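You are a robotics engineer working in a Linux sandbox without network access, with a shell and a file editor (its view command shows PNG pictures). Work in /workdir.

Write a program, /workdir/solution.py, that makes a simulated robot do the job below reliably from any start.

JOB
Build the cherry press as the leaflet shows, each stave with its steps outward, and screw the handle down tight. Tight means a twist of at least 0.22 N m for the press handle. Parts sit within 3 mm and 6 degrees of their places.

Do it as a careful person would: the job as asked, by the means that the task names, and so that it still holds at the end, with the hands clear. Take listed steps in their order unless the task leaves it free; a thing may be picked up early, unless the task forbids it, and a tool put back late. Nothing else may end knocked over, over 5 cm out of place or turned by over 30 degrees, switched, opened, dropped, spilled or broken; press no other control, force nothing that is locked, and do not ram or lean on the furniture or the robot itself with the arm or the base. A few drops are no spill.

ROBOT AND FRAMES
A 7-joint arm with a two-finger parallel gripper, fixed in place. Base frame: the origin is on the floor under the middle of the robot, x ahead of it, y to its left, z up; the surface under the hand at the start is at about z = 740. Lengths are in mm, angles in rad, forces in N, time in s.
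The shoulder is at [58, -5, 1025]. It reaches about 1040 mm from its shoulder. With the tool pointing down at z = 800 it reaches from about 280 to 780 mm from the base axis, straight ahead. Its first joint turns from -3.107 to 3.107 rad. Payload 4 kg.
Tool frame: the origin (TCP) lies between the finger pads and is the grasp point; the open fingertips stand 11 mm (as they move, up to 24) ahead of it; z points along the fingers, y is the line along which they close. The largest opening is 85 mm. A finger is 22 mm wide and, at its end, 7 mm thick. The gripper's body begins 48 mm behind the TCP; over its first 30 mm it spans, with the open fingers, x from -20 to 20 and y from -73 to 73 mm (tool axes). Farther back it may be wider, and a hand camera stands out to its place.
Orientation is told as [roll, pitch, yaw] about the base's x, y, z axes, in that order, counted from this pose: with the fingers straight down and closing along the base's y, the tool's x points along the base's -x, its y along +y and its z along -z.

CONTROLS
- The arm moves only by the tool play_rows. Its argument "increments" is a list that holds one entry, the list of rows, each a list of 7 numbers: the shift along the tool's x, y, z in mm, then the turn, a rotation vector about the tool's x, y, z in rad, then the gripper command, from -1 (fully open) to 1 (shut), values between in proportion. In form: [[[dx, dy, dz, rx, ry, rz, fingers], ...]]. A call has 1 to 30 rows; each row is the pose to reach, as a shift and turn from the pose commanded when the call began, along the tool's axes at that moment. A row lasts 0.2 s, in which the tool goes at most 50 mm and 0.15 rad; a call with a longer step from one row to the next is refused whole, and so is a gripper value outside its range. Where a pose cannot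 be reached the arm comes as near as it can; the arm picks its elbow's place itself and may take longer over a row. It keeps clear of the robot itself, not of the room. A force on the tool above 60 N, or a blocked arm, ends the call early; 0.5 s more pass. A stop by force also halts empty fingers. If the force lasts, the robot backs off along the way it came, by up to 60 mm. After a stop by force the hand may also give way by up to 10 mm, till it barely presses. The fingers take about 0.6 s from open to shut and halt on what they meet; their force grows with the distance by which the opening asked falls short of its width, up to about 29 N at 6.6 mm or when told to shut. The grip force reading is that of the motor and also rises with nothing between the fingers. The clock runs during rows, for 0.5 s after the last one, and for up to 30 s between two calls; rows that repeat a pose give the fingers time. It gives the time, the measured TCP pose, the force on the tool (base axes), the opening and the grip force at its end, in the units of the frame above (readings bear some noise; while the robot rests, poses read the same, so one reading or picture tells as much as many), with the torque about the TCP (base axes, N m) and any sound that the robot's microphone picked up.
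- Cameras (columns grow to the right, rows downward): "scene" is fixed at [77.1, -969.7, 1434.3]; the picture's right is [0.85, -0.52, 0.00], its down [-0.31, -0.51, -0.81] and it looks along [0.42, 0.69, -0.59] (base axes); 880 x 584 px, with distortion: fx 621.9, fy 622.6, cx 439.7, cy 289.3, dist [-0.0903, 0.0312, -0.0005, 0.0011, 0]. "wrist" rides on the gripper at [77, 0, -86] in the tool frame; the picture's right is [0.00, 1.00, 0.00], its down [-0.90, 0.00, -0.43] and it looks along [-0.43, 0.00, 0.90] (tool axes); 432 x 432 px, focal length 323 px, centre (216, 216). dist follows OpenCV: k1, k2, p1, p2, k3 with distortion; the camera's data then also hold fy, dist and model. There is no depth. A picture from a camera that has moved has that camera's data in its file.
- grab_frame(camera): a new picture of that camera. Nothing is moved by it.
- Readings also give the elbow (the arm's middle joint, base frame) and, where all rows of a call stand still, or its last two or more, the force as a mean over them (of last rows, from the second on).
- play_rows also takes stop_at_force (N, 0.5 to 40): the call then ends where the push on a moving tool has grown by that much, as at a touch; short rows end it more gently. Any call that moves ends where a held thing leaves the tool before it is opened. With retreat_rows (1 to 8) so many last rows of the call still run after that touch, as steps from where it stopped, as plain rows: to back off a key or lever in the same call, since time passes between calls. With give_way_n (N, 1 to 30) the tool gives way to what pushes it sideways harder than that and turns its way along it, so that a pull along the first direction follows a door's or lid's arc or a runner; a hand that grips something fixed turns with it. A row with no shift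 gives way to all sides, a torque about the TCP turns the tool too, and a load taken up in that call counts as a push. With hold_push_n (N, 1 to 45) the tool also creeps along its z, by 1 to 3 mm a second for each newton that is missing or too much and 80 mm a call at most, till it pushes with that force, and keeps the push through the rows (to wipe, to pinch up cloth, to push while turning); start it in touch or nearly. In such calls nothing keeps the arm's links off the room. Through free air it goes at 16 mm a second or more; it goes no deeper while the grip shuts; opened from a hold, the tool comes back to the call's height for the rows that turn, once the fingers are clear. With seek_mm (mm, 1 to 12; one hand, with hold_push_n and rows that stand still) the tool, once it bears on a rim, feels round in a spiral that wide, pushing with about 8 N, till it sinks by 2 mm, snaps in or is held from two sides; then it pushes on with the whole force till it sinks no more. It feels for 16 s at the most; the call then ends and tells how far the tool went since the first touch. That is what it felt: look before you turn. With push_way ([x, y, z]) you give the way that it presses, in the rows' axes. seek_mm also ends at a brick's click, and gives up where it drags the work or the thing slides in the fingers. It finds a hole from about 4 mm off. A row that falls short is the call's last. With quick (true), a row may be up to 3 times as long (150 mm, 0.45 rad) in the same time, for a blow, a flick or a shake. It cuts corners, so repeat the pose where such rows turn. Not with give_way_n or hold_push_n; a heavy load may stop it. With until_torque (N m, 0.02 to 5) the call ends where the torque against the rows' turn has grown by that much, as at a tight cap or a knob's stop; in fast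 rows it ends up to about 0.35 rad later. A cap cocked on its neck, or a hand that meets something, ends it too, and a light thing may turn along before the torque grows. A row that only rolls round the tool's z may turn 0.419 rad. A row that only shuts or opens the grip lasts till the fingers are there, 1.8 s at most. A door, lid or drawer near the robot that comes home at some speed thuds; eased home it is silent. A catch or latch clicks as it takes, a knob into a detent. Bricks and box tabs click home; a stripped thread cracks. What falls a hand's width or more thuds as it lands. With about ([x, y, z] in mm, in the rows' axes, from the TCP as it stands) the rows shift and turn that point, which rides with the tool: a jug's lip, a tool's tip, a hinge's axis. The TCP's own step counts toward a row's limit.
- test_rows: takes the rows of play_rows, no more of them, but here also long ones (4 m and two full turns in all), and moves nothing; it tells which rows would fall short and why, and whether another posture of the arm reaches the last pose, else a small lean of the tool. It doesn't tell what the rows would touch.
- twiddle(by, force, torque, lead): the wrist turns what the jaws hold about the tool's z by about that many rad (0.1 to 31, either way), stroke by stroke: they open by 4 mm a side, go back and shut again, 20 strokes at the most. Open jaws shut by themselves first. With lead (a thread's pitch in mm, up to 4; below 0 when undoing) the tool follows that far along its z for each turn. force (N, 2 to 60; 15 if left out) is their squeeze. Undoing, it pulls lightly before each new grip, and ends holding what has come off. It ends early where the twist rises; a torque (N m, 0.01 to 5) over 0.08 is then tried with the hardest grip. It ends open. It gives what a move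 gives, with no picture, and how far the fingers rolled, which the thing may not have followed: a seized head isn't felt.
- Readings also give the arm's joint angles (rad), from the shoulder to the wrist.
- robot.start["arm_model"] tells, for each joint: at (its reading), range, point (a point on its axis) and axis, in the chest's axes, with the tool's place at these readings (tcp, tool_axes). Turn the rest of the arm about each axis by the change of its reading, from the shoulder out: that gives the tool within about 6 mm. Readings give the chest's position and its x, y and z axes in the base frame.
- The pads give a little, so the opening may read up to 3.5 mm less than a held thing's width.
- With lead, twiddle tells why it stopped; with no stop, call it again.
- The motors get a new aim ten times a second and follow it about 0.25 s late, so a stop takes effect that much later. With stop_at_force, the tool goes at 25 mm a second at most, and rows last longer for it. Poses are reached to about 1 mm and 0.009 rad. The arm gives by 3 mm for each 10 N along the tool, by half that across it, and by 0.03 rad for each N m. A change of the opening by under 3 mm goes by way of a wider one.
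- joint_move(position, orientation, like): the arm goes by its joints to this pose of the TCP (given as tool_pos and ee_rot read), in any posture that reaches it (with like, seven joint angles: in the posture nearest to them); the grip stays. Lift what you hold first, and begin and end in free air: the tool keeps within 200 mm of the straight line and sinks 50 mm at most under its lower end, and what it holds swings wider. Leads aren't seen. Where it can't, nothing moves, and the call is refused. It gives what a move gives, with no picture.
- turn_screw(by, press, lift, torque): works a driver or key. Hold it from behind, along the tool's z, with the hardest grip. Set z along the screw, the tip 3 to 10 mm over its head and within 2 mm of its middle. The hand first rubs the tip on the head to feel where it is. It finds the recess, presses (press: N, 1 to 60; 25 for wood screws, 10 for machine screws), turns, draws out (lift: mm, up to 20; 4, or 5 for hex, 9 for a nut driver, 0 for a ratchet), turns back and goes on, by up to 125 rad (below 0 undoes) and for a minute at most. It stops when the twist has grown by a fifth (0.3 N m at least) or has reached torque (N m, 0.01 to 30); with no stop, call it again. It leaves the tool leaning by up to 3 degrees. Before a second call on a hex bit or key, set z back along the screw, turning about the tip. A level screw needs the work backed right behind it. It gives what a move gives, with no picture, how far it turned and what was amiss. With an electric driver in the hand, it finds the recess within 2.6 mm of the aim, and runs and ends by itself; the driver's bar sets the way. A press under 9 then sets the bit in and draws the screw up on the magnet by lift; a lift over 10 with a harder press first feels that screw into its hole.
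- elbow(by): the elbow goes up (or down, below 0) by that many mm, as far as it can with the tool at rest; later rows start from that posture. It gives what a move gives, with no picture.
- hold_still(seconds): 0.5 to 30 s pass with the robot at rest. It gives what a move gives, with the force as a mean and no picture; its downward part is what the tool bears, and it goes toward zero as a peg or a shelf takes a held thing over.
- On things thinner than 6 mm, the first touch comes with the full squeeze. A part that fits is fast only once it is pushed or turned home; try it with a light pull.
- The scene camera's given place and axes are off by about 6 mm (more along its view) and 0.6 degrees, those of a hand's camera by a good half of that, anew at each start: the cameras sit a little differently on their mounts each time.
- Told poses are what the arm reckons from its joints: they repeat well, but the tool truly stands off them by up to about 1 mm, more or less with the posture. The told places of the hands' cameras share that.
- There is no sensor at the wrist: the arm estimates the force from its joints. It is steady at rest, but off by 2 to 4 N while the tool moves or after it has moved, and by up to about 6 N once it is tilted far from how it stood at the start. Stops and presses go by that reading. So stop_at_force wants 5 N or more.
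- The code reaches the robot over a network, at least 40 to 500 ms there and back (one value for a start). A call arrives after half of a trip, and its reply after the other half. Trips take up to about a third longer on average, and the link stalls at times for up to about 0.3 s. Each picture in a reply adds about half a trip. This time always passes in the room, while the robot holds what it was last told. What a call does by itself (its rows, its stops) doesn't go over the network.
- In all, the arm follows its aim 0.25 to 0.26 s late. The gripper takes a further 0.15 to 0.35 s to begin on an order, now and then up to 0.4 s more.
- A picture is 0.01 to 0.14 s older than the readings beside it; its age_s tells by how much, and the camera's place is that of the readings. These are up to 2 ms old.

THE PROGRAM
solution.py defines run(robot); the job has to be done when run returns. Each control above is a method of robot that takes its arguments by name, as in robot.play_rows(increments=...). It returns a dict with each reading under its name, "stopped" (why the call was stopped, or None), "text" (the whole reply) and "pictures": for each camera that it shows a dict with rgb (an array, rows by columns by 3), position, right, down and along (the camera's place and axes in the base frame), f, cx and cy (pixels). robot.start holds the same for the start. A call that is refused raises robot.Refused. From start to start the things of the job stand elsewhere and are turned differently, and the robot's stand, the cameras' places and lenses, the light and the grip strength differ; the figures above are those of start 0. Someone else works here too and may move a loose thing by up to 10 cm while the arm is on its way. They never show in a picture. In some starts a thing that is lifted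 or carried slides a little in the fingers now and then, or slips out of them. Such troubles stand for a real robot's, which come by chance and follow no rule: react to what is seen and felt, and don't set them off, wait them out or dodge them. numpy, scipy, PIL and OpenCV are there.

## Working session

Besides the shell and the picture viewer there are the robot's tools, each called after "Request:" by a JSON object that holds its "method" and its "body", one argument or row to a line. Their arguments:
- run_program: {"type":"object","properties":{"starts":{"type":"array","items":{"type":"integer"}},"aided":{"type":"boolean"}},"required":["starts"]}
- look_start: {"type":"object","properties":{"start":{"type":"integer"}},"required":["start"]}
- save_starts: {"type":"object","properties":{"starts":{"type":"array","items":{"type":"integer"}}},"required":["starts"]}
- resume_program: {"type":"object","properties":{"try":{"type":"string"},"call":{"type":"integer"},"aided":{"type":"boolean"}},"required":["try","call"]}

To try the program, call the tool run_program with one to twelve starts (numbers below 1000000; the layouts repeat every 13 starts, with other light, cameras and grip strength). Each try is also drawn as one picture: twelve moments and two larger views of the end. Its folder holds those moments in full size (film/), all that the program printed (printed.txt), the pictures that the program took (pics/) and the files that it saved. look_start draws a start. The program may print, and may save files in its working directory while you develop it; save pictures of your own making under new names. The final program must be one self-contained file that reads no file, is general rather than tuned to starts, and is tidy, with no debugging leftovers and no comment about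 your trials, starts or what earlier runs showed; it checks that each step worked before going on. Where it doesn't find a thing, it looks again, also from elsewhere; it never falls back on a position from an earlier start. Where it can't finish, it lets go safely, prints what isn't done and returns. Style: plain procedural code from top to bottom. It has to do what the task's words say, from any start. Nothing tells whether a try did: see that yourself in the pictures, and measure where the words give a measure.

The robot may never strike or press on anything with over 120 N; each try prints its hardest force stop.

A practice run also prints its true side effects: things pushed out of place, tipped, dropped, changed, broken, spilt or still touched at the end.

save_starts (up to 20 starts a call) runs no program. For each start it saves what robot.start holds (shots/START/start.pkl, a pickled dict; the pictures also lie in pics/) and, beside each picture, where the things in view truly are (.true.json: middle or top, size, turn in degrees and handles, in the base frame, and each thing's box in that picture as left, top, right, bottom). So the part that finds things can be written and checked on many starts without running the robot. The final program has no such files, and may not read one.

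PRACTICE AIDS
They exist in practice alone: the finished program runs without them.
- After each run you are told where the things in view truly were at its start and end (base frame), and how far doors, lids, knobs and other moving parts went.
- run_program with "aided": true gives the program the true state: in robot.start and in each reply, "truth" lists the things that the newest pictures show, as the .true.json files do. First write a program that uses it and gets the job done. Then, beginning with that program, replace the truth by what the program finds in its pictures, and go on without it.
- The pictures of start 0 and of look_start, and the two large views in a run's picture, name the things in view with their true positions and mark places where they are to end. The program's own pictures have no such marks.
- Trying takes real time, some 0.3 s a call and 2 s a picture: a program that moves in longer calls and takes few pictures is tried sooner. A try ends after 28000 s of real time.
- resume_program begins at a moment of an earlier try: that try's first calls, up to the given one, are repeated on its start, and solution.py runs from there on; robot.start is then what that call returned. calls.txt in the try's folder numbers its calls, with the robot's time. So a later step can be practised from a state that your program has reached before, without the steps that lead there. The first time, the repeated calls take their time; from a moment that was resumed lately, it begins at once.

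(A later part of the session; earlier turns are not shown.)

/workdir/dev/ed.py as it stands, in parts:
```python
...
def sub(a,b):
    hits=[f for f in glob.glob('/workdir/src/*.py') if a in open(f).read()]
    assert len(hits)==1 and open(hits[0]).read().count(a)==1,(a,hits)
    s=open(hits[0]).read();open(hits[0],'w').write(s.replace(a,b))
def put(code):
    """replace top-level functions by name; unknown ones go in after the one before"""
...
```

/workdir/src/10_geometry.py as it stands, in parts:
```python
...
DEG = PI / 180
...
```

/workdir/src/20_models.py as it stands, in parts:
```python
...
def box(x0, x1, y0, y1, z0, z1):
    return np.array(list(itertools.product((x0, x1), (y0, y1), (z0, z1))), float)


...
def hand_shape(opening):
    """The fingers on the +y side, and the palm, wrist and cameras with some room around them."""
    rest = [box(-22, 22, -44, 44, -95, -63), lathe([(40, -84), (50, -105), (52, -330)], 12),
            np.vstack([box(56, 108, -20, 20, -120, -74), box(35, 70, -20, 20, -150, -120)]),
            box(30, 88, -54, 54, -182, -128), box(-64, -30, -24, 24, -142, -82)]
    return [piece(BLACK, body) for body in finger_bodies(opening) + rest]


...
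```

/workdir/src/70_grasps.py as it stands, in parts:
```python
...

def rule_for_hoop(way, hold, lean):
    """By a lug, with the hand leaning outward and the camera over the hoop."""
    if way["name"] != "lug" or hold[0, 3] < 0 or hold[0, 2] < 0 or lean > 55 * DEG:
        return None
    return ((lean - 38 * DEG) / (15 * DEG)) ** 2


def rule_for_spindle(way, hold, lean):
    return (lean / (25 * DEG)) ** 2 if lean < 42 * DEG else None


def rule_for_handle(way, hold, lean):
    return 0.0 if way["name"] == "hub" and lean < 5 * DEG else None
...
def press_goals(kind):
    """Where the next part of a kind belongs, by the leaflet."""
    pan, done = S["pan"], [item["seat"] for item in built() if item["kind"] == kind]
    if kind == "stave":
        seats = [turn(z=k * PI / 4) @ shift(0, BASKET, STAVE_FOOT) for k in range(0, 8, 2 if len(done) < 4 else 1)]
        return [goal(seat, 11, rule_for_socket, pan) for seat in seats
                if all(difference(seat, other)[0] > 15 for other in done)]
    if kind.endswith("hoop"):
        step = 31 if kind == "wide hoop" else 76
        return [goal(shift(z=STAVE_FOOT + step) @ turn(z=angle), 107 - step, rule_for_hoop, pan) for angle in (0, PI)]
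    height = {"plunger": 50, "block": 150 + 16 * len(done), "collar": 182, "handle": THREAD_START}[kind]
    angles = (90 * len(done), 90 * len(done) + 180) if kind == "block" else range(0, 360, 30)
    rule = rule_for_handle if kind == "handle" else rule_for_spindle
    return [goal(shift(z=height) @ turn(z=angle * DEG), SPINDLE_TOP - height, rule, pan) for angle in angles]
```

```bash
cd /workdir && cat src/80_skills.py src/90_main.py
```

```text
# ---------------------------------------------------------------- handling parts

# Heights over its place at which a part is checked on its way down; a hoop would tilt in the fingers unfelt.
STOPS = {"wide hoop": [37, 0.5], "narrow hoop": [20, 0.5], "handle": [-1.5]}


def report(*words):
    pass


def creep(corners, force):
    """Moves slowly through (pose, mm a row) corners, or till the push has grown by that force."""
    poses = [S["aim"]]
    for T, step in corners:
        gap, angle = difference(poses[-1], T)
        poses += between(poses[-1], T, int(max(gap / step, angle / 0.05)) + 1)
    return play(poses[1:], stop_at_force=force)


def refit(item, view, firmness):
    """A copy of a thing, fitted to one more view."""
    others = things_without(item) + ([S["held"]] if S["held"] and S["held"] is not item else [])
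    fresh = thing(item["kind"], item["pose"])
    fit([fresh], [view], (7, 4, 2.5, 2), firmness, others)
    return judge(fresh, [view], others)


def squared_up(hold):
    """The nearest hold that has the gripped faces flat on both pads."""
    across = (hold @ S["way"]["axes"])[:3, 1]
    if S["way"]["flat"]:
        hold = about((0, 0, 15), turn(*np.cross(across * np.sign(across[1]), [0, 1, 0]))) @ hold
    return shift(y=-(hold @ S["way"]["axes"])[1, 3]) @ hold


def still_held():
    if S["held"] and S["opening"] < max(1.5, 0.45 * S["way"]["width"]):
        print(f"The {S['held']['kind']} slipped out of the fingers.")
        S["held"] = None
    return S["held"] is not None


def check_hold():
    """Finds how the held part sits in the fingers. Gives the view, or None if the part is gone."""
    if not still_held():
        return None
    item, view, hold = S["held"], snapshot(), squared_up(S["in hand"])
    tool, slack = view["pose"], 0.004 if S["way"]["flat"] else 0.08
    item["pose"] = tool @ hold
    fresh = refit(item, view, leeway((2, 0.3, 2), (slack, 0.1, slack), tool))
    if fresh["edges"] < GOOD[item["kind"]]:
        guesses = [tool @ shift(x, 0, z) @ about((0, 0, 15), turn(y=angle)) @ hold
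                   for x, z in ((0, 0), (0, 6), (6, 0), (-6, 0)) for angle in (0, 0.15, -0.15, 0.35, -0.35)]
        slid = best_fit(item["kind"], guesses, [view], S["things"], leeway((8, 0.3, 8), (slack, 0.3, slack), tool))
        if slid["edges"] > fresh["edges"] + 0.08 and slid["merit"] > fresh["merit"]:
            report("slid", fresh["edges"], fresh["merit"], slid["merit"])
            fresh = slid
    item.update(fresh)
    S["in hand"] = inverse(tool) @ fresh["pose"]
    report("hold", fresh["edges"], apply(S["in hand"], item["model"]["middle"]) - apply(hold, item["model"]["middle"]), rotation_vector(S["in hand"] @ inverse(hold)) / DEG, S["opening"])
    return view


def pick(item, grasp):
    """Takes up a part, unless it is no longer where it was. Tells whether it is held."""
    T, way, width = grasp["tool"], grasp["entry"]["way"], grasp["way"]["width"]
    back_out(grasp["entry"]["opening"])
    if not travel(shift(*way) @ T):
        return False
    fresh = refit(item, snapshot(), leeway((2, 2, 0.05), (1e-3, 1e-3, 0.03)))
    offset = middle_of(fresh) - middle_of(item)
    report("pregrasp", fresh["edges"], fresh["colour"], offset)
    if fresh["edges"] < 0.42 or length(offset) > 4:
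        return False
    T = shift(*offset) @ T
    if creep([(shift(*8 * unit(way)) @ T, 5), (T, 3)], 8):
        set_fingers(0)
        if width - 4.5 < S["opening"] < width + 2.5 and S["opening"] > 1.5:
            forget(item)
            S.update({"held": item, "way": grasp["way"], "in hand": inverse(S["tool"]) @ T @ grasp["hold"]})
            play(paced([T] + [shift(*step) @ T for step in grasp["lift"]], 0.3))
            return check_hold() is not None
        report("bad grip", S["opening"], width)
        set_fingers(max(grasp["entry"]["opening"], S["opening"] + 6))
    glide(shift(*way) @ T, 0.5)
    return False


def plan_delivery(goals):
    """The best of some goals for the part as it is held now, and the hand's way out from there."""
    cloud, here = cloud_without(), posture_now()
    costs = [delivery_cost(S["way"], S["in hand"], target, here) for target in goals]
    options = [(cost + target.get("later", 3), cost, target) for cost, target in zip(costs, goals) if cost is not None]
    best = 99, None, None
    for outlook, cost, target in sorted(options, key=lambda option: option[0]):
        leave = outlook < best[0] and check_delivery(S["held"]["kind"], S["way"], S["in hand"], target, cloud)
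        if leave and cost + leave["cost"] < best[0]:
            best = cost + leave["cost"], target, leave
    return best[1:]


def let_go(leave):
    item = S["held"]
    play([S["tool"]])
    item["pose"] = S["tool"] @ S["in hand"]
    set_fingers(leave["opening"])
    S["things"].append(item)
    S["held"] = None
    glide(shift(*leave["way"]) @ S["aim"], 0.4)


def sight_goal(target, view):
    """A goal's pose as this view shows it; None if its fixture is not where it was."""
    fixture = target["fixture"]
    if fixture is None:
        return target["pose"]
    seen = refit(fixture, view, leeway((2, 2, 1), (0.003, 0.003, 0.02)))
    pose = seen["pose"] @ target["seat"]
    report("fixture", seen["edges"], pose[:3, 3] - target["pose"][:3, 3], rotation_vector(pose @ inverse(target["pose"])) / DEG)
    if seen["edges"] < (0.55 if fixture is S["pan"] else 0.7) or difference(pose, target["pose"])[0] > 4:
        return None
    set_pose(fixture, shift(*seen["pose"][:2, 3], TABLE) @ turn(z=heading(seen["pose"][:, 0])))
    return pose


def hover_over(target):
    """Brings the held part over a goal, looking at both before going in close. Gives the goal's pose as seen there."""
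    hold = S["in hand"]
    T = shift(z=target["drop"] + 25) @ target["pose"] @ inverse(hold)
    outside = free_air(T, cloud_without())
    if outside is None or not travel(outside):
        return None
    for close in [True] if outside is T else [False, True]:
        view = (not close or outside is T or glide(T, 0.45)) and check_hold()
        gap, angle = difference(inverse(hold), inverse(S["in hand"]))
        if not view or gap > 3 or angle > 3 * DEG:
            return None
        pose = sight_goal(target, view)
        if pose is None and (close or support(target["fixture"], [view], S["things"])[1] > 80):
            relocate(target["fixture"])
            return None
    return pose


def let_down(pose, drop):
    """Lets the held part down into a pose. Tells whether it is seen to be there."""
    item = S["held"]
    glide(shift(z=drop + 5) @ pose @ inverse(S["in hand"]), 0.4)
    for height in STOPS.get(item["kind"], [-4]) if drop else [-4]:
        T = pose @ inverse(S["in hand"])
        corners = [(shift(z=drop - 5) @ T, 2.5), (shift(z=height + 8) @ T, 5)] if drop - height > 19 else []
        creep(corners + [(shift(z=height) @ T, 2.5)], 9)
        report("down", height, S["tool"][:3, 3] - T[:3, 3], S["reply"]["force"], S["reply"]["moment"])
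        if check_hold() is None:
            return False
        above = apply(item["pose"], item["model"]["hull"]) - apply(pose, item["model"]["hull"])
        if above[:, 2].max() > max(height, 0) + (2.5 if item["kind"] == "handle" else 4):
            report("high", above[:, 2].max())
            return False
        drop = height
    return True


def deliver(goals):
    """Brings the held part to the best of some goals, still holding it. Gives that goal and the way out, or None."""
    offsets = [(0, 0), (0, 0), (1.2, 0), (-1.2, 0), (0, 1.2), (0, -1.2)]
    for _ in range(8):
        goals = [dict(target, pose=target["fixture"]["pose"] @ target["seat"]) if target["fixture"] else target
                 for target in goals]
        target, leave = plan_delivery(goals) if offsets and still_held() else (None, None)
        if target is None:
            break
        before = S["aim"]
        pose = hover_over(target)
        if pose is None:
            goals = [other for other in goals if other is not target or S["aim"] is not before]
            continue
        above = S["tool"][2, 3]
        if let_down(shift(*offsets.pop(0)) @ pose, target["drop"]):
            return target, leave
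        glide(shift(z=max(5, above - S["tool"][2, 3])) @ S["tool"], 0.3)
    return None, None


# ---------------------------------------------------------------- screwing the handle down

def twist_now():
    return S["reply"]["moment"][2] - np.median(S["idle twists"])


def turn_handle(handle):
    """One stroke with the gripped handle. Tells whether the twist has risen to tight."""
    axis, angle = S["pan"]["pose"][:3, 3], np.clip(joints_now()[5] + 2, 1.2, 4.5)
    step = 0.13 if handle["pose"][2, 3] > TABLE + HANDLE_FOOT + 3 else 0.07
    angles = np.linspace(0, angle, int(angle / step) + 2)[1:]
    free = play([shift(z=-a * LEAD) @ about(axis, turn(z=-a)) @ S["aim"] for a in angles], until_torque=0.5)
    report("turn", free, S["tool"][:3, 3] - axis, S["reply"]["force"], twist_now(), S["opening"])
    for _ in range(0 if free and twist_now() < 0.4 else 16):
        play([about(axis, turn(z=-0.035)) @ S["aim"]] * 3)
        report("twist", twist_now(), S["opening"])
        if twist_now() > TWIST:
            return True
    return False


def handle_grip(handle):
    """The tool pose that holds the handle on the spindle by its hub, with the wrist turned back."""
    T = shift(*S["pan"]["pose"][:2, 3], handle["pose"][2, 3] + 33) @ turn(z=heading(handle["pose"][:, 0])) @ DOWN
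    q = joints_for(T, 0.02)
    return T if q is not None and q[5] > -0.16 else T @ turn(z=PI)


def sight_handle(handle):
    """Brings the open hand over the handle on the spindle, and finds its turn and height. Tells whether it is there."""
    T = shift(z=34) @ handle_grip(handle)
    if difference(T, S["aim"])[0] < 10:
        angle = (-rotation_vector(inverse(S["aim"]) @ T)[2] + 1) % (2 * PI) - 1
        play([S["aim"] @ turn(z=-a) for a in np.linspace(0, angle, int(abs(angle) / 0.36) + 2)])
    elif not (back_out(52) and travel(T)):
        return False
    S["idle twists"].append(S["reply"]["moment"][2])
    view, firmness = snapshot(), leeway((0.5, 0.5, 3), (1e-3, 1e-3, 0.2))
    seen = refit(handle, view, firmness)
    if seen["edges"] < GOOD["handle"]:
        guesses = [handle["pose"] @ turn(z=angle * DEG) for angle in range(0, 180, 9)]
        seen = best_fit("handle", guesses, [view], things_without(handle), firmness)
    report("handle", seen, seen["pose"][:3, 3] - S["pan"]["pose"][:3, 3], difference(seen["pose"], handle["pose"])[1] / DEG)
    handle.update(seen, seat=inverse(S["pan"]["pose"]) @ seen["pose"])
    return seen["edges"] > 0.45


def screw_down(handle):
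    """Turns the handle on the spindle by half turns till it is seen to be down and felt to be tight."""
    S["idle twists"], felt = [S["reply"]["moment"][2]], False
    for _ in range(22):
        if S["held"]:
            felt = turn_handle(handle)
            let_go(dict(opening=52, way=(0, 0, 34)))
        if not sight_handle(handle):
            handle.pop("seat", None)
            return False
        if felt and handle["pose"][2, 3] < TABLE + HANDLE_FOOT + 2.5:
            return True
        T = handle_grip(handle)
        if creep([(shift(z=26) @ T, 5), (T, 5)], 10):
            set_fingers(0)
            forget(handle)
            S.update({"held": handle, "in hand": inverse(T) @ handle["pose"]})
        else:
            glide(shift(z=34) @ T, 0.5)
    if S["held"]:
        let_go(dict(opening=52, way=(0, 0, 34)))
    return False


# ---------------------------------------------------------------- the job

STEPS = ["stave"] * 8 + ["wide hoop", "narrow hoop", "plunger", "block", "block", "collar", "handle"]


def checkpoint():
    pass


def choose(kind):
    """The loose part of a kind that is best taken next: one already on its way, else a high one that can be gripped."""
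    def rank(item):
        cloud = around(cloud_without(item), middle_of(item))
        free = any(check_grasp(item, grasp, cloud) and grasp["entry"]["cost"] < 2.5 for grasp in grasps_of(item))
        return (30 * item.get("failures", 0) - 100 * item.get("moved", False) - 45 * free - middle_of(item)[2]
                + 200 * max(0, 0.65 - item["edges"]))
    return min(loose(kind), key=rank, default=None)


def set_aside():
    """Stands the held part in the rack or lays it on the table. Gives that goal and the way out, or None."""
    item, cloud = S["held"], cloud_without()
    item["pose"] = S["tool"] @ S["in hand"]
    onward = rack_goals(cloud) if item["kind"] == "stave" else press_goals(item["kind"])
    goals = table_goals(item, cloud, onward)
    attitude = frame(*item["pose"][:3, :3].T)
    places = [apply(target["pose"], item["model"]["middle"]) for target in goals[::12]]
    anyhow = [goal(laid(item["kind"], attitude, place, yaw * DEG, lift), 0, rule_for_table, None)
              for place in places for yaw in range(0, 360, 45) for lift in (0, 8)]
    for choice in (onward if item["kind"] == "stave" else [], goals, anyhow):
        target, leave = deliver(choice)
        if target:
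            return target, leave
    if S["held"]:
        creep([(shift(z=TABLE - S["tool"][2, 3]) @ S["aim"], 5)], 8)
        let_go(dict(opening=S["opening"] + 12, way=(0, 0, 45)))
    return None, None


def advance(item):
    """Makes one move with a loose part: into the press if that can be done."""
    plan, on_spindle = plan_for(item), length((middle_of(item) - S["pan"]["pose"][:3, 3])[:2]) < 4
    report("plan", item, plan and ((plan["goal"]["fixture"] or {}).get("kind"), plan["grasp"]["way"]["name"], plan["cost"]))
    item["failures"] = item.get("failures", 0) + 1
    if item["kind"] == "handle" and on_spindle:
        S["tight"] = screw_down(item)
        return
    if plan is None:
        nudge(item)
        return
    target, leave = deliver(plan["goals"]) if pick(item, plan["grasp"]) else (None, None)
    if target is None and S["held"]:
        report("aside")
        target, leave = set_aside()
    if target is None:
        if all(item is not other for other in S["things"]):
            recover(item["kind"], apply(S["tool"] @ S["in hand"], item["model"]["middle"]))
    elif item["kind"] == "handle" and target["fixture"]:
        checkpoint()
        S["tight"] = screw_down(item)
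    else:
        let_go(leave)
        item.update(moved=True, sure=target["fixture"] is S["rack"])
        if target["fixture"]:
            item["pose"] = target["fixture"]["pose"] @ target["seat"]
        if target["fixture"] is S["pan"]:
            seen = refit(item, snapshot(), leeway((2, 2, 2), (0.05, 0.05, 0.05)))
            report("left", seen, middle_of(seen) - middle_of(item), rotation_vector(inverse(item["pose"]) @ seen["pose"]) / DEG, is_at(seen, item["pose"]))
            claim_seat(item, seen)


def build_in(kind):
    """Gets one part of a kind into the press. Tells whether that worked."""
    surveys, count = [0.17, 0.08, 0.25], len(built())
    for _ in range(22):
        checkpoint()
        item = choose(kind)
        if item is None or item.get("failures", 0) > 10:
            if not surveys:
                break
            take_stock(surveys.pop(0))
            if not loose(kind):
                recover(kind, middle_of(S["rack"]))
        elif not (item.pop("sure", False) or inspect(item)):
            recover(kind, middle_of(item))
        elif "seat" not in item:
            advance(item)
        if len(built()) > count:
            return True
    return False


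def steps_left():
    steps = list(STEPS)
    for item in built():
        steps.remove(item["kind"])
    return steps


def build_press():
    """Follows the leaflet. The staves are checked again before the hoops close them in, and the whole at the end."""
    for _ in range(2 * len(STEPS)):
        if not steps_left() or not build_in(steps_left()[0]):
            break
        if steps_left()[:1] == ["wide hoop"]:
            check_press()
    check_press()


def run(robot):
    begin(robot)
    if any(take_stock(offset) for offset in (0, 0.17, 0.08)):
        build_press()
    back_out(max(48, S["opening"]))
    if steps_left():
        print("Not done: these parts are not in place:", ", ".join(steps_left()))
    elif not S["tight"]:
        print("Not done: the handle is on the spindle, but not tight.")
    else:
        print("The press is built and its handle is tight.")
```

```bash
cd /workdir && cat src/60_finding.py
```

```text
# ---------------------------------------------------------------- finding things

# For each kind: its colour, and the ways it can rest on the table, the usual one first.
UPRIGHT, OVER, ON_SIDE = np.eye(4), turn(x=PI), turn(x=PI / 2)
STEPS_UP = frame((0, 1, 0), (0, 0, 1), (1, 0, 0))
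COLOUR = {"pan": "red", "rack": "pale", "plunger": "oak", "wide hoop": "black", "narrow hoop": "rim",
          "handle": "red", "block": "walnut", "stave": "oak", "collar": "brass"}
RESTS = {"stave": [STEPS_UP, turn(y=0.09) @ OVER @ STEPS_UP, ON_SIDE @ STEPS_UP, inverse(ON_SIDE) @ STEPS_UP],
         "plunger": [UPRIGHT, turn(y=PI / 2 + 0.31), OVER], "handle": [UPRIGHT, ON_SIDE, OVER],
         "block": [UPRIGHT, ON_SIDE, turn(y=PI / 2)], "collar": [UPRIGHT, ON_SIDE]}
GOOD = dict.fromkeys(COLOUR, 0.74) | {"narrow hoop": 0.62, "wide hoop": 0.68}  # share of edges in a sure fit
REVERSIBLE = ("wide hoop", "narrow hoop", "block", "collar")
KIT = ["plunger", "wide hoop", "narrow hoop", "handle"] + ["block"] * 2 + ["stave"] * 8 + ["collar"]


def ramp(value, low, high):
    return np.clip((value - low) / (high - low), 0, 1)


def colour_map(view, name):
    """1 where a picture shows this colour, 0 elsewhere."""
    if "maps" not in view:
        r, g, b = np.moveaxis(cv2.GaussianBlur(view["rgb"], (0, 0), 0.8) + 3, -1, 0)
        warm, yellow, light = r / g, g / b, view["tones"][..., 0]
        tint = np.array([r - g, g - b - 0.035 * (r + g + b)]) / (r + g + b)
        hue, vivid = heading(tint) / DEG, np.hypot(*tint)
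        nearby = cv2.medianBlur(np.clip(light, 0, 255).astype(np.uint8), 15) + 8.0
        green = ramp(warm, 0.97, 0.93) * ramp(yellow, 1.06, 1.12) * ramp(yellow, 1.6, 1.5) * ramp(g, 235, 220)
        maps = dict(green=green, red=ramp(np.abs(hue), 24, 16) * ramp(vivid, 0.05, 0.09) * ramp(r - g, 28, 42),
                    oak=ramp(hue, 24, 32) * ramp(hue, 68, 58) * ramp(vivid, 0.03, 0.055),
                    walnut=ramp(warm, 1.05, 1.12) * ramp(r - g, 55, 42) * ramp(yellow, 1.55, 1.4) * ramp(g, 135, 115),
                    pale=ramp(warm, 0.94, 0.98) * ramp(warm, 1.2, 1.13) * ramp(yellow, 1.25, 1.17) * ramp(g, 90, 120),
                    black=ramp(light / nearby, 0.85, 0.7) * ramp(warm, 1.2, 1.1),
                    brass=(1 - green) * ramp(warm, 1.42, 1.3) * np.maximum(ramp(yellow, 1.35, 1.6), ramp(g, 185, 205)),
                    rim=ramp(np.abs(light + 8 - nearby) / nearby, 0.03, 0.12) * ramp(warm, 1.2, 1.1))
        view["maps"] = {key: (value * 255).astype(np.uint8) for key, value in maps.items()}
    return view["maps"][name].astype(np.float32) / 255


@functools.cache
def patches_of(kind):
    """Convex sets of points that together cover a part."""
    model = model_of(kind)
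    if not kind.endswith("hoop"):
        return model["corners"]
    ring = np.vstack(SHAPES[kind]()[0][1])
    return model["corners"][1:] + [ring[np.abs(wrap(heading(ring.T) - k * PI / 16)) < 0.1] for k in range(32)]


def cover(view, items, grow=0):
    """The pixels of a view that these things take up."""
    mask = np.zeros(view["rgb"].shape[:2], np.uint8)
    for item in items:
        for patch in item["model"]["corners"] if item["kind"] == "hand" else patches_of(item["kind"]):
            pixels, seen = project(view, apply(item["pose"], patch))
            if seen.any() or item["kind"] in ("hand", "rack"):
                corners = cv2.convexHull((np.clip(pixels, -4000, 4000) * 8).astype(np.int32))
                cv2.fillConvexPoly(mask, corners, 1, shift=3)
    return cv2.dilate(mask, np.ones((2 * grow + 1,) * 2, np.uint8)) > 0


def grid_over(centre, half, step, height=0.0):
    """A square of points over the table; its rows run along x."""
    ticks = np.arange(-round(half / step), round(half / step) + 1) * step
    return np.stack(np.broadcast_arrays(ticks + centre[0], ticks[:, None] + centre[1], TABLE + height), -1)


def laid(kind, rest, place, yaw, lift=0.0):
    """The pose of a part that rests on the table in some way, with its middle over a place."""
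    model = model_of(kind)
    T = shift(place[0], place[1], TABLE) @ turn(z=yaw) @ rest @ shift(*-model["middle"])
    return shift(z=lift - lowest(model, T)) @ T


@functools.cache
def stencil(kind, rest, yaw):
    """A part's section at a telling height, plus inside and minus just outside, and that height."""
    model = model_of(kind)
    T = laid(kind, RESTS.get(kind, [UPRIGHT])[rest], (0, 0), yaw)
    height = {("pan", 0): 60, ("rack", 0): 17, ("plunger", 0): 14, ("handle", 0): 24, ("handle", 2): 8,
              ("plunger", 2): 95, ("plunger", 1): 28}.get((kind, rest), apply(T, model["middle"])[2] - TABLE)
    grid = grid_over((0, 0), length(apply(T, model["hull"])[:, :2]).max() + 8, 2, 5 if kind == "stave" else height)
    depth = distance_to(model, apply(inverse(T), grid.reshape(-1, 3))).reshape(grid.shape[:2])
    inside = ndimage.binary_fill_holes(ndimage.binary_closing(depth < 1, iterations=6)) if kind == "pan" else depth < 1
    outside = ndimage.binary_dilation(inside, iterations=4) & ~ndimage.binary_dilation(inside)
    return (inside / inside.sum() - (0.5 if kind == "stave" else 0.9) * outside / outside.sum()).astype(np.float32), height


def likely_places(kind, rest, views, centre, half, known, count):
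    """The places and turns at which a part's colour best fits its outline, leaving out the known things."""
    shape, height = stencil(kind, rest, 0.0)
    grid = grid_over(centre, half + len(shape), 2, height)
    total, looks = np.zeros((2, *grid.shape[:2]), np.float32)
    for view in views:
        camera = inverse(camera_of(view))
        lens = np.array([[view["focal"][0], 0, view["centre"][0]], [0, view["focal"][1], view["centre"][1]], [0, 0, 1]])
        warp = lens @ np.c_[2 * camera[:3, :2], apply(camera, grid[0, 0])]
        weight = np.where(cover(view, known, 2), 0.1, 1).astype(np.float32) * ~cover(view, fingers_in(view), 6)
        shown = np.dstack([colour_map(view, COLOUR[kind]) * np.where(weight == 1, 1, 0.3 * weight), weight])
        shown = cv2.warpPerspective(shown, warp, grid.shape[:2], flags=cv2.INTER_LINEAR | cv2.WARP_INVERSE_MAP)
        shown *= (grid @ camera[2, :3] + camera[2, 3] > 0)[..., None]
        total, looks = total + shown[..., 0], looks + shown[..., 1]
    share = total / (looks + 0.05)
    allowed = (inside_table(grid) > -5) & (np.abs(grid[..., :2] - centre[:2]).max(-1) <= half)
    allowed &= length(grid[..., :2] - S["shoulder"][:2]) < 985
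    span = 360 if kind == "pan" or (kind, rest) in (("plunger", 1), ("handle", 1)) else 180
    yaws = [0.0] if kind in ("plunger", "collar") and rest != 1 else np.arange(0, span, 7.5) * DEG
    scores = np.array([cv2.filter2D(share, -1, stencil(kind, rest, yaw)[0]) * allowed for yaw in yaws])
    best, turns, places = scores.max(0), scores.argmax(0), []
    while len(places) < count and best.max() > max(0.2, 0.6 * scores.max()):
        cell = np.unravel_index(best.argmax(), best.shape)
        places.append((grid[cell], yaws[turns[cell]]))
        best[length(grid - grid[cell]) < 30] = 0
    return places


def views_of(point, views, count):
    """The views that show a point best."""
    def worth(view):
        pixel, seen = project(view, point)
        hidden = not seen or cover(view, fingers_in(view), 15)[int(pixel[1]), int(pixel[0])]
        return length(camera_of(view)[:3, 3] - point) + 4 * max(0, np.abs(pixel - 216).max() - 160) + 1000 * hidden
    return [view for view in sorted(views, key=worth)[:count] if project(view, point)[1]]


def judge(item, views, others):
    """Notes how well a thing's pose explains the views: a merit for comparing poses, and shares from 0 to 1."""
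    seen, due = support(item, views, others)
    colour, good, bad, area = COLOUR[item["kind"]], 0.0, 0.0, 0.0
    near = [other for other in others if other is not item and length(middle_of(other) - middle_of(item)) < 250]
    alike = [other for other in near if COLOUR[other["kind"]] == colour]
    for view in views:
        pixels = np.argwhere(cover(view, [item]) & ~cover(view, alike + fingers_in(view)))
        step = 1 + len(pixels) // 700
        rows, columns = pixels[::step][trace([item] + near, *rays_through(view, pixels[::step, ::-1]))[1] < 1].T
        good += step * colour_map(view, colour)[rows, columns].sum()
        bad += 0 if item["kind"] in SHINY else step * colour_map(view, "green")[rows, columns].sum()
        area += step * len(rows)
    item.update(merit=1.6 * seen - 0.6 * due + (good - 2 * bad) / 60, edges=seen / (due + 5), colour=good / (area + 50))
    return item


def stave_guesses(place, yaw):
    """Flat or on edge, either way round, level or propped up at one end."""
    slopes = [(0, 0), (0, 16), (0.24, 0), (-0.24, 0)]
    return [laid("stave", turn(y=pitch) @ rest, place, yaw + flip, lift)
            for k, rest in enumerate(RESTS["stave"]) for pitch, lift in slopes[:4 if k < 2 else 1] for flip in (0, PI)]


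def is_real(item):
    """Tells whether a judged fit is good enough to be believed."""
    return item["edges"] > (0.2 if item["kind"] == "pan" else 0.42) and item["colour"] > (0.1 if item["edges"] > 0.7 else 0.3)


def best_fit(kind, guesses, views, others, firmness):
    """Fits a part from several first guesses and gives the best outcome."""
    places = np.array(guesses)[:, :2, 3]
    near = [other for other in others if length(middle_of(other)[:2] - places).min() < other["model"]["radius"] + 150]
    items = [thing(kind, T) for T in guesses]
    coarse = max(5.0, 2400 / length(camera_of(views[0])[:3, 3] - middle_of(items[0])))
    for spans, keep in (((coarse, 0.6 * coarse), 5), ((4, 2.5), 1)):
        for item in items:
            fit([item], views, spans, firmness, near)
        items = sorted((judge(item, views, near) for item in items), key=lambda item: -item["merit"])[:keep]
    if kind == "stave":
        for axis in np.eye(3):
            items.append(thing(kind, items[0]["pose"] @ about((0, 7, 53.5), turn(*axis * PI))))
            fit(items[-1:], views, (0.8 * coarse, 4, 2.5), firmness, near)
            judge(items[-1], views, near)
    return max(items, key=lambda item: item["merit"])


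def bed_down(item, views, others):
    """Gives a freely fitted part its exact resting pose where it is close to one."""
    kind, T = item["kind"], item["pose"]
    for rest in RESTS.get(kind, [UPRIGHT]):
        spin = T @ inverse(rest)
        if tilt_of(spin) < 6 * DEG:
            flat = thing(kind, laid(kind, rest, middle_of(item), heading(spin[:, 0])))
            if abs(middle_of(flat)[2] - middle_of(item)[2]) < 3:
                fit([flat], views, (3, 2), FLAT, others)
                if judge(flat, views, others)["edges"] > item["edges"] - 0.03:
                    item.update(flat)
    return item


def find(kind, views, centre, half, known):
    """Looks for one more part of a kind within a square on the table."""
    found = []
    for k, rest in enumerate(RESTS.get(kind, [UPRIGHT])):
        if kind == "stave" and k % 2:
            continue
        for place, yaw in likely_places(kind, k, views, centre, half, known, 3):
            best = views_of(place, views, 3)
            if len(best) < 2:
                continue
            if kind == "stave":
                item = best_fit(kind, stave_guesses(place, yaw), best, known, FREE)
            else:
                flips = [np.eye(4), OVER] if kind == "handle" else [np.eye(4)]
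                item = best_fit(kind, [laid(kind, flip @ rest, place, yaw) for flip in flips], best, known, FLAT)
                if item["edges"] < GOOD[kind] and kind not in ("pan", "rack"):
                    propped = [laid(kind, rest, place, yaw, lift) for lift in (0, 9, 18)]
                    item = max(item, best_fit(kind, propped, best, known, FREE), key=lambda each: each["merit"])
            if is_real(item):
                found.append(bed_down(item, best, known))
                if item["edges"] > GOOD[kind]:
                    return item
    return max(found, key=lambda item: item["edges"], default=None)


def evidence(kind, view, known):
    """For every third pixel: how much it speaks for one more part of a kind, and the depth of the known things."""
    shown, items = cv2.blur(colour_map(view, COLOUR[kind]), (3, 3))[::3, ::3], known + fingers_in(view)
    depth, owner, _ = trace(items, *rays_through(view, 3 * np.argwhere(shown > -1)[:, ::-1]))
    alike = [COLOUR.get(item["kind"], "black") == COLOUR[kind] or kind.endswith("hoop") for item in items] + [False]
    alike = ndimage.binary_dilation(np.array(alike)[owner].reshape(shown.shape))
    worth = np.where(alike, 0 if kind.endswith("hoop") else 0.5 * shown - 0.4, 2 * shown - 1)
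    return np.dstack([worth, np.minimum(depth, 3000).reshape(shown.shape)]).astype(np.float32)


def vote(points, views, maps):
    """How much the views speak for each row of points belonging to the part that is looked for."""
    total = -np.clip(TABLE - points[..., 2], 0, 5)
    for view, chart in zip(views, maps):
        pixels, seen = project(view, points)
        worth, depth = np.moveaxis(sample(chart, pixels / 3), -1, 0)
        camera = camera_of(view)
        total += worth * (seen & ((points - camera[:3, 3]) @ camera[:3, 2] < depth + 2))
    return total.mean(1)


def odd_guesses(kind, views, centre, half, known):
    """Poses of any tilt in which a part would best cover the unexplained patches of its colour."""
    random, model, maps = np.random.default_rng(0), model_of(kind), [evidence(kind, view, known) for view in views]
    body = random.choice(skin_of(kind), 50) - model["middle"]
    spots = random.uniform((-half, -half, 0), (half, half, 1), (30000, 3))
    spots = np.c_[spots[:, :2] + centre[:2], TABLE + 3 + 200 * spots[:, 2] ** 2]
    spots = np.tile(spots[np.argsort(-vote(spots[:, None], views, maps))[:100]], (15, 1))
    axes = Rotation.random(len(spots), 0).as_matrix()
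    places = spots - np.einsum("nij,nj->ni", axes, random.choice(body, len(spots)))
    scores = np.full(len(spots), -99.0)
    for step in range(120):
        size = 0.5 * 0.98 ** step * random.random((len(places), 1))
        new_axes = Rotation.from_rotvec(size * random.normal(size=places.shape)).as_matrix() @ axes
        new_places = places + 25 * size * random.normal(size=places.shape)
        new_scores = vote(new_places[:, None] + body @ new_axes.transpose(0, 2, 1), views, maps)
        better = new_scores > scores
        axes[better], places[better], scores[better] = new_axes[better], new_places[better], new_scores[better]
        if step % 24 == 23:
            best = np.argsort(-scores)[:len(scores) // 2]
            axes, places, scores = axes[best], places[best], scores[best]
    guesses = []
    for R, place in zip(axes[scores > max(0.1, 0.6 * scores[0])], places):
        T = frame(*R.T, place) @ shift(*-model["middle"])
        if all(distance_to(model, apply(inverse(other) @ T, body + model["middle"])).max() > 7 for other in guesses):
            guesses.append(T)
    if kind == "stave":
        return [T @ about(model["middle"], turn(z=k * PI / 2) @ flip)
                for T in guesses[:3] for k in range(4) for flip in (UPRIGHT, OVER)] + guesses[3:8]
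    return guesses[:8]


def find_anyhow(kind, views, centre, half, known):
    """Looks for a part that may also lean on something, or have fallen into the pan or into its place."""
    found = [find(kind, views, centre, half, known)]
    if found[0] is None or found[0]["edges"] < GOOD[kind]:
        guesses = odd_guesses(kind, views, centre, half, known)
        if kind in REVERSIBLE:
            guesses = [T if T[2, 2] > 0 else T @ about(model_of(kind)["middle"], OVER) for T in guesses]
        if length((centre - S["pan"]["pose"][:3, 3])[:2]) < half:
            guesses += [target["pose"] for target in press_goals(kind)[:6]]
        if guesses:
            found.append(bed_down(best_fit(kind, guesses, views, known, FREE), views, known))
    found = [item for item in found if item and is_real(item)]
    return max(found, key=lambda item: item["merit"], default=None)


def table_points(views):
    """Points where the views show the table top."""
    grid = grid_over((0, 0), 1500, 10)
    for view in views:
        if "votes" not in view:
            pixels, seen = project(view, grid)
            votes = np.where((colour_map(view, "green") > 0.9) & (view["rgb"][..., 1] > 70), 3, -2)
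            view["votes"] = seen * sample((votes * ~cover(view, fingers_in(view), 6)).astype(np.float32), pixels)
    green = ndimage.binary_opening(sum(view["votes"] for view in views) > 0, iterations=2)
    labels, count = ndimage.label(ndimage.binary_dilation(green, iterations=6))
    return grid[green & (labels == 1 + np.argmax(ndimage.sum(green, labels, np.arange(1, count + 2))))][:, :2]


def map_table(views):
    corners = cv2.boxPoints(cv2.minAreaRect(table_points(views).astype(np.float32))).astype(float)
    S["outline"], S["table middle"] = ConvexHull(corners).equations, corners.mean(0)
    S["table half"] = np.abs(corners - corners.mean(0)).max()


def map_clutter(views):
    """Points on the tall things that are not part of the kit, and on fences behind and beside the table."""
    grid = grid_over(S["table middle"], S["table half"] + 260, 10, 4)
    free, strange = np.zeros((2, *grid.shape[:2]), bool)
    greens = [cv2.erode(colour_map(view, "green"), np.ones((3, 3))) for view in views]
    for view, green in zip(views, greens):
        pixels, seen = project(view, grid)
        free |= seen & (sample(green, pixels) > 0.9)
        strange |= seen & (sample(cover(view, S["things"] + fingers_in(view), 4).astype(np.float32), pixels) == 0)
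    kit = np.vstack([apply(item["pose"], skin_of(item["kind"]))[::5, :2] for item in S["things"]])
    strange &= cKDTree(kit).query(grid[..., :2], distance_upper_bound=15)[0] > 14
    labels = ndimage.label(ndimage.binary_opening(strange & ~free & (inside_table(grid) > 25), np.ones((4, 4))))[0]
    columns = grid[labels > 0][:, None] + np.arange(0, 300, 10)[:, None] * [0, 0, 1]
    solid = np.ones(columns.shape[:2], bool)
    for view, green in zip(views, greens if len(columns) else []):
        pixels, seen = project(view, columns)
        solid &= ~(seen & (sample(green, pixels) > 0.9))
    block = np.zeros((*labels.shape, solid.shape[1]), bool)
    block[labels > 0] = np.logical_and.accumulate(solid, 1)
    block &= np.isin(labels, labels[block[..., 7]])[..., None]
    row, column, level = np.nonzero(block & ~ndimage.binary_erosion(block, border_value=1))
    beyond = grid[::2, ::2, :2] @ S["outline"][:, :2].T + S["outline"][:, 2]
    front = S["outline"][:, 2].argmax()
    margin = np.where(S["outline"][:, :2] @ S["outline"][front, :2] < -0.5, 0, 220)
    beyond = np.delete(beyond - margin, front, -1).max(-1) + 999 * (beyond[..., front] > 0)
    fence = grid[::2, ::2][np.abs(beyond - 10) < 10][:, None] + np.arange(0, 500, 25)[:, None] * [0, 0, 1]
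    points = np.vstack([grid[row, column] + 10 * level[:, None] * [0, 0, 1], fence.reshape(-1, 3)])
    S["clutter"] = points[length(points - S["shoulder"]) < 1150]


def survey_pose(bearing, far):
    radius, lean = (690, 0.68) if far else (400, 0.42)
    return shift(*S["shoulder"][:2]) @ turn(z=bearing) @ shift(radius, 0, 1075) @ turn(y=PI - lean) @ turn(z=PI)


def survey(offset=0.0):
    """A picture of the scene camera, then pictures from high over all of the table that the arm can reach."""
    views, visited = [scene_view()], set()
    while True:
        ground = table_points(views) - S["shoulder"][:2]
        wanted = []
        for step, far in itertools.product(range(-7, 8), (False, True)):
            spot = (830 if far else 470) * turn(z=step * 0.34 + offset)[:2, 0]
            if (step, far) not in visited and (step == 0 or np.sum(length(ground - spot) < 130) > 40):
                wanted.append((step, far))
        if not wanted:
            return views
        step, far = min(wanted, key=lambda stop: (stop[0], stop[1] == stop[0] % 2))
        visited.add((step, far))
        if travel(survey_pose(step * 0.34 + offset, far)):
            views.append(snapshot())
```

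```bash
cd /workdir && cat dev/harness.py dev/holds.py dev/lib.py dev/ed.py; cat dev/lg.sh dev/t2.py; ls runs | tail -15
```

```text
# ======== dev harness
import pickle, time, base64, zlib, traceback
np.set_printoptions(precision=1, suppress=True, linewidth=170)
NAMES={'cherry press pan':'pan','oak stave':'stave','wide hoop':'wide hoop','narrow hoop':'narrow hoop','pressing plunger':'plunger','spacer block':'block','thrust collar':'collar','press handle':'handle'}
D = dict(n=0, truth=[], views=[], log=[], t0=time.time(), calls=[])
CAP = 3000
def _strip(o):
    return {k: v for k, v in o.items() if k != 'model'}
def _state():
    memo = {}
    def c(o):
        if isinstance(o, dict):
            if id(o) not in memo:
                memo[id(o)] = {}
                memo[id(o)].update({k: c(v) for k, v in o.items() if k not in ('model', 'robot')})
            return memo[id(o)]
        if isinstance(o, list): return [c(v) for v in o]
        return o
    return c(S)
def _restore(st):
    S.clear(); S.update(st)
    for it in S['things'] + ([S['held']] if S['held'] else []): it['model'] = model_of(it['kind'])
class Spy:
    def __init__(s, r): s.r = r; s.start = r.start; s.Refused = r.Refused
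    def __getattr__(s, name):
        f = getattr(s.r, name)
        def g(**kw):
            if time.time() - D['t0'] > CAP: raise TimeoutError('dev cap')
            out = f(**kw); D['n'] += 1
            if out.get('truth'): D['truth'] = out['truth']['things'] if isinstance(out['truth'], dict) else out['truth']
            D['calls'].append((D['n'], name, {k: v for k, v in kw.items()}, {k: v for k, v in out.items() if k != 'pictures'}))
            if name == 'grab_frame':
                p = out['pictures'][kw['camera']]
                D['views'].append(dict(n=D['n'], cam=kw['camera'], meta={k: v for k, v in p.items() if k != 'rgb'}, opening=S.get('opening'),
                    things=[_strip(t) for t in S.get('things', [])], held=S.get('held') and _strip(S['held']), hold=S.get('in hand'), mount=S.get('mount'), gain=S.get('hand gain'), truth=D['truth'], png=cv2.imencode('.png', p['rgb'])[1].tobytes()))
            elif out.get('stopped') or 'sound' in out.get('text', ''):
                report('  !', name, out.get('stopped'), out.get('sound') or out.get('sounds') or '')
            return out
        return g
def _vs(it):
    s = '%s e%.2f at%s' % (it['kind'], it.get('edges', 0), middle_of(it).round())
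    c = [t for t in D['truth'] if NAMES.get(t['name']) == it['kind']]
    if c:
        t = min(c, key=lambda t: length(t['centre'] - middle_of(it))); s += ' d%s tilt %.0f/%d' % (middle_of(it) - t['centre'], tilt_of(it['pose']) / DEG, t['tilt'])
    return s
def _fmt(w):
    if isinstance(w, dict) and 'kind' in w: return _vs(w)
    if isinstance(w, (float, np.floating)): return '%.3g' % w
    if isinstance(w, tuple): return '(' + ' '.join(map(_fmt, w)) + ')'
    return str(w)
def report(*words):
    with open('log.txt', 'a') as f: f.write('%d %s\n' % (D['n'], ' '.join(map(_fmt, words))))
def checkpoint():
    pickle.dump(_state(), open('state_%04d.pkl' % D['n'], 'wb')); report('== checkpoint', 'clock', S['reply']['clock'], 'real %.0f cpu %.0f' % (time.time() - D['t0'], time.process_time()))
_run = run
def run(robot):
    spy = Spy(robot)
    try:
        if RESUME:
            _restore(pickle.loads(zlib.decompress(base64.b64decode(RESUME[1])))); D['n'] = RESUME[0]; S['robot'] = spy
            note(spy.hold_still(seconds=0.5))
        dev_main(spy)
    except Exception:
        print(traceback.format_exc()[-60:]); report(traceback.format_exc())
    finally:
        checkpoint()
        pickle.dump(D['views'], open('views.pkl', 'wb')); pickle.dump(D['calls'], open('calls.pkl', 'wb'))
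        print('calls', D['n'], 'real %.0f cpu %.0f' % (time.time() - D['t0'], time.process_time()))
# holds.py RUNGLOB: replay check_hold on stored views, compare with truth
exec(open('/workdir/dev/lib.py').read())
import collections
np.set_printoptions(precision=1,suppress=True,linewidth=160)
ST=collections.defaultdict(list);TH=float(os.environ.get('TH',3))
for d in [x for a in sys.argv[1:] for x in sorted(glob.glob('runs/'+a))]:
    load_run(d);load_state(sorted(glob.glob(d+'/state_*'))[0]);L=[l.split() for l in open(d+'/log.txt')]
    ns=[int(w[0]) for w in L if len(w)>1 and w[1]=='hold'];downs={int(w[0])+1 for w in L if len(w)>1 and w[1]=='down'}
    plans=[(int(w[0]),w[-2]) for w in L if len(w)>1 and w[1]=='plan'];npl=0
    for n in ns:
        v=get_view(n);it=v['held'];name=[p for k,p in plans if k<n][-1]
        if it['kind']=='plunger':
            npl+=1
            if npl>6: continue
        if os.environ.get('K') and os.environ['K'] not in it['kind']: continue
        hold=VIEWS[n]['hold'];ways=[w for w in grips_of(it['kind']) if w['name']==name]
        way=min(ways,key=lambda w:abs((hold@w['axes'])[1,3])+50*(1-abs((hold@w['axes'])[1,1])))
        S.update({'things':v['things'],'held':it,'way':way,'in hand':hold,'opening':v['opening']});snapshot=lambda:v
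        R=[];report=lambda *w:R.append(w)
        before=middle_of(it);check_hold()
        c=[t for t in v['truth'] if NAMES.get(t['name'])==it['kind']]
        if not c: continue
        t=min(c,key=lambda t:length(t['centre']-before));e=middle_of(it)-t['centre'];ST[it['kind'],name,n in downs].append([length(e),it['edges']])
        sl=[w for w in R if w[0]=='slid']
        if length(e)>TH or sl and os.environ.get('ALL'): print(d[-3:],n,it['kind'][:4],name,'DOWN' if n in downs else '','was %.0f'%length(before-t['centre']),'now',e,'e%.2f due%.0f'%(it['edges'],support(it,[v],v['things'])[1]),np.array(sl[0][1:]) if sl else '')
for k,x in sorted(ST.items()): x=np.array(x);print(k,len(x),'err',np.percentile(x[:,0],[50,90,100]),'edges',np.percentile(x[:,1]*100,[0,10,50]).round())
import glob,time,json,os,sys
exec(open('/workdir/dev/util.py').read())
for _f in sorted(glob.glob('/workdir/src/*.py')): exec(compile(open(_f).read(),_f,'exec'))
S['mount']=TOLD_MOUNT.copy()
exec(open('/workdir/dev/draw.py').read())
S['scene mount']=np.eye(4)
def load_run(d):
    global VIEWS
    VIEWS={v['n']:v for v in pickle.load(open(d+'/views.pkl','rb'))}
def load_state(p):
    S.clear();S.update(pickle.load(open(p,'rb')))
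    for it in S['things']+([S['held']] if S['held'] else []): it['model']=model_of(it['kind'])
def get_view(n):
    r=VIEWS[n];p=dict(r['meta'],rgb=cv2.imdecode(np.frombuffer(r['png'],np.uint8),1))
    if r['gain'] is not None: S['hand gain']=r['gain']
    S['mount']=r['mount']
    v=make_view(p,r['opening'] if r['cam']=='wrist' else None)
    v['things']=[dict(t,model=model_of(t['kind'])) for t in r['things']];v['truth']=r['truth']
    v['held']=r['held'] and dict(r['held'],model=model_of(r['held']['kind']),pose=v['pose']@r['hold'])
    return v
import glob
def sub(a,b):
    hits=[f for f in glob.glob('/workdir/src/*.py') if a in open(f).read()]
    assert len(hits)==1 and open(hits[0]).read().count(a)==1,(a,hits)
    s=open(hits[0]).read();open(hits[0],'w').write(s.replace(a,b))
def put(code):
    """replace top-level functions by name; unknown ones go in after the one before"""
    import re,ast
    prev=None
    lines=code.split('\n')
    for node in ast.parse(code).body:
        text='\n'.join(lines[min([node.lineno]+[d.lineno for d in node.decorator_list])-1:node.end_lineno])
        hit=locate(node.name)
        if hit: f,a,b,L=hit;L[a:b]=[text]
        else: f,a,b,L=locate(prev);L[b:b]=['','',text]
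        open(f,'w').write('\n'.join(L));prev=node.name
def locate(name):
    import ast
    for f in glob.glob('/workdir/src/*.py'):
        s=open(f).read()
        for n in ast.parse(s).body:
            if isinstance(n,ast.FunctionDef) and n.name==name: return f,min([n.lineno]+[d.lineno for d in n.decorator_list])-1,n.end_lineno,s.split('\n')
def drop(name):
    f,a,b,L=locate(name);L[a:b+2]=[];open(f,'w').write('\n'.join(L))
#!/bin/bash
# lg.sh RUN from to
awk -v a=$2 -v b=$3 '$1>=a && $1<=b && $2!="=="' /workdir/runs/$1/log.txt | sed -E 's/; the commanded.*//; s/the force on the tool changed by as much as was asked/force/; s/ +/ /g' | cut -c1-${W:-150}
def dev_main(robot):
    if not RESUME: return _run(robot)
    if S['held']: S['tight'] = screw_down(S['held'])
    build_press(); back_out(max(48, S["opening"])); print(steps_left(), S['tight'])
015_start7
015_start8
015_start9
016_start104
016_start105
016_start106
016_start107
016_start108
016_start109
016_start110
016_start111
016_start112
016_start113
016_start114
016_start115
```

```bash
cd /workdir && cat > /tmp/e1.py <<'EOF'
exec(open('/workdir/dev/ed.py').read())
sub("box(-22, 22, -44, 44, -95, -63)", "box(-22, 22, -44, 44, -95, -46)")
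put('''
def rule_for_hoop(way, hold, lean):
    """By a lug, with the hand leaning outward and the camera over the hoop."""
    if way["name"] != "lug" or hold[0, 3] < 0 or hold[0, 2] < 0 or lean > 55 * DEG:
        return None
    return ((lean - 38 * DEG) / (15 * DEG)) ** 2


def rule_for_plunger(way, hold, lean):
    """With the hand leaning aside, because the spindle comes far out of the stem."""
    return ((lean - 30 * DEG) / (12 * DEG)) ** 2 if lean < 45 * DEG else None
''')
sub('''    rule = rule_for_handle if kind == "handle" else rule_for_spindle
''','''    rule = {"plunger": rule_for_plunger, "handle": rule_for_handle}.get(kind, rule_for_spindle)
''')
EOF
python3 /tmp/e1.py; dev/lg.sh 016_start112 560 650 | head -70
```

```text
563 left wide hoop e0.76 at[541. 392. 830.] d[-0.5 -0.3 -0.1] tilt 0/0 [-1.1 -0.5 -0.1] [-0.1 -0.2 -0.4] True
570 plan narrow hoop e0.70 at[724. 239. 748.] d[-0.6 -0.4 0. ] tilt 0/0 (None lug 2.86)
574 pregrasp 0.707 0.362 [-0.1 -0.1 -0. ]
578 hold 0.823 [ 1.9 0. -0.4] [-0.2 -1.9 -0. ] 6.8
578 aside
581 hold 0.876 [ 0.2 0. -0. ] [-0.2 -0.3 -0. ] 6.8
583 hold 0.769 [-0.1 0. 0.1] [-0.2 0.2 -0.1] 6.8
585 down -4 [ 0.1 0.6 -4.5] [-0.5, -1.9, -0.1] [0.5, 0.07, 0.13]
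586 hold 0.796 [-1. -0. 0.1] [-0.3 1.6 0. ] 6.8
595 plan narrow hoop e0.74 at[723. 252. 748.] d[-1. -0.4 -0. ] tilt 0/0 (None lug 2.87)
599 pregrasp 0.745 0.317 [ 0.5 -0.1 0. ]
603 hold 0.843 [ 1.4 0. -0.4] [-0.2 -1.9 -0. ] 6.8
603 aside
606 hold 0.869 [ 0.1 0.1 -0. ] [-0.2 -0.2 -0. ] 6.8
608 hold 0.774 [-0.1 0.1 0. ] [-0.2 0.1 -0.1] 6.8
610 down -4 [-0.8 0.4 -3.4] [0.7, -0.2, -1.8] [0.2, 0.19, 0.12]
611 hold 0.797 [-0.8 0. 0.1] [-0.3 1.5 0. ] 6.8
619 plan narrow hoop e0.74 at[722. 252. 748.] d[-0.5 0.3 0. ] tilt 0/0 (None lug 2.87)
623 pregrasp 0.768 0.36 [-0. -0.4 0. ]
627 hold 0.842 [ 1.5 0. -0.7] [-0.2 -1.9 -0. ] 6.8
627 aside
630 hold 0.866 [ 0.1 0. -0. ] [-0.2 -0.1 0. ] 6.8
632 hold 0.775 [-0.1 0. 0. ] [-0.2 0.1 0. ] 6.8
634 down -4 [ 0.3 -0.1 -3.7] [-0.6, 1.0, -2.1] [0.12, -0.04, 0.13]
635 hold 0.796 [-0.8 -0. 0.1] [-0.4 1.5 0. ] 6.8
643 plan narrow hoop e0.72 at[724. 251. 748.] d[-0.5 0.2 -0. ] tilt 0/0 (None lug 2.87)
647 pregrasp 0.755 0.34 [0.1 0.1 0. ]
```

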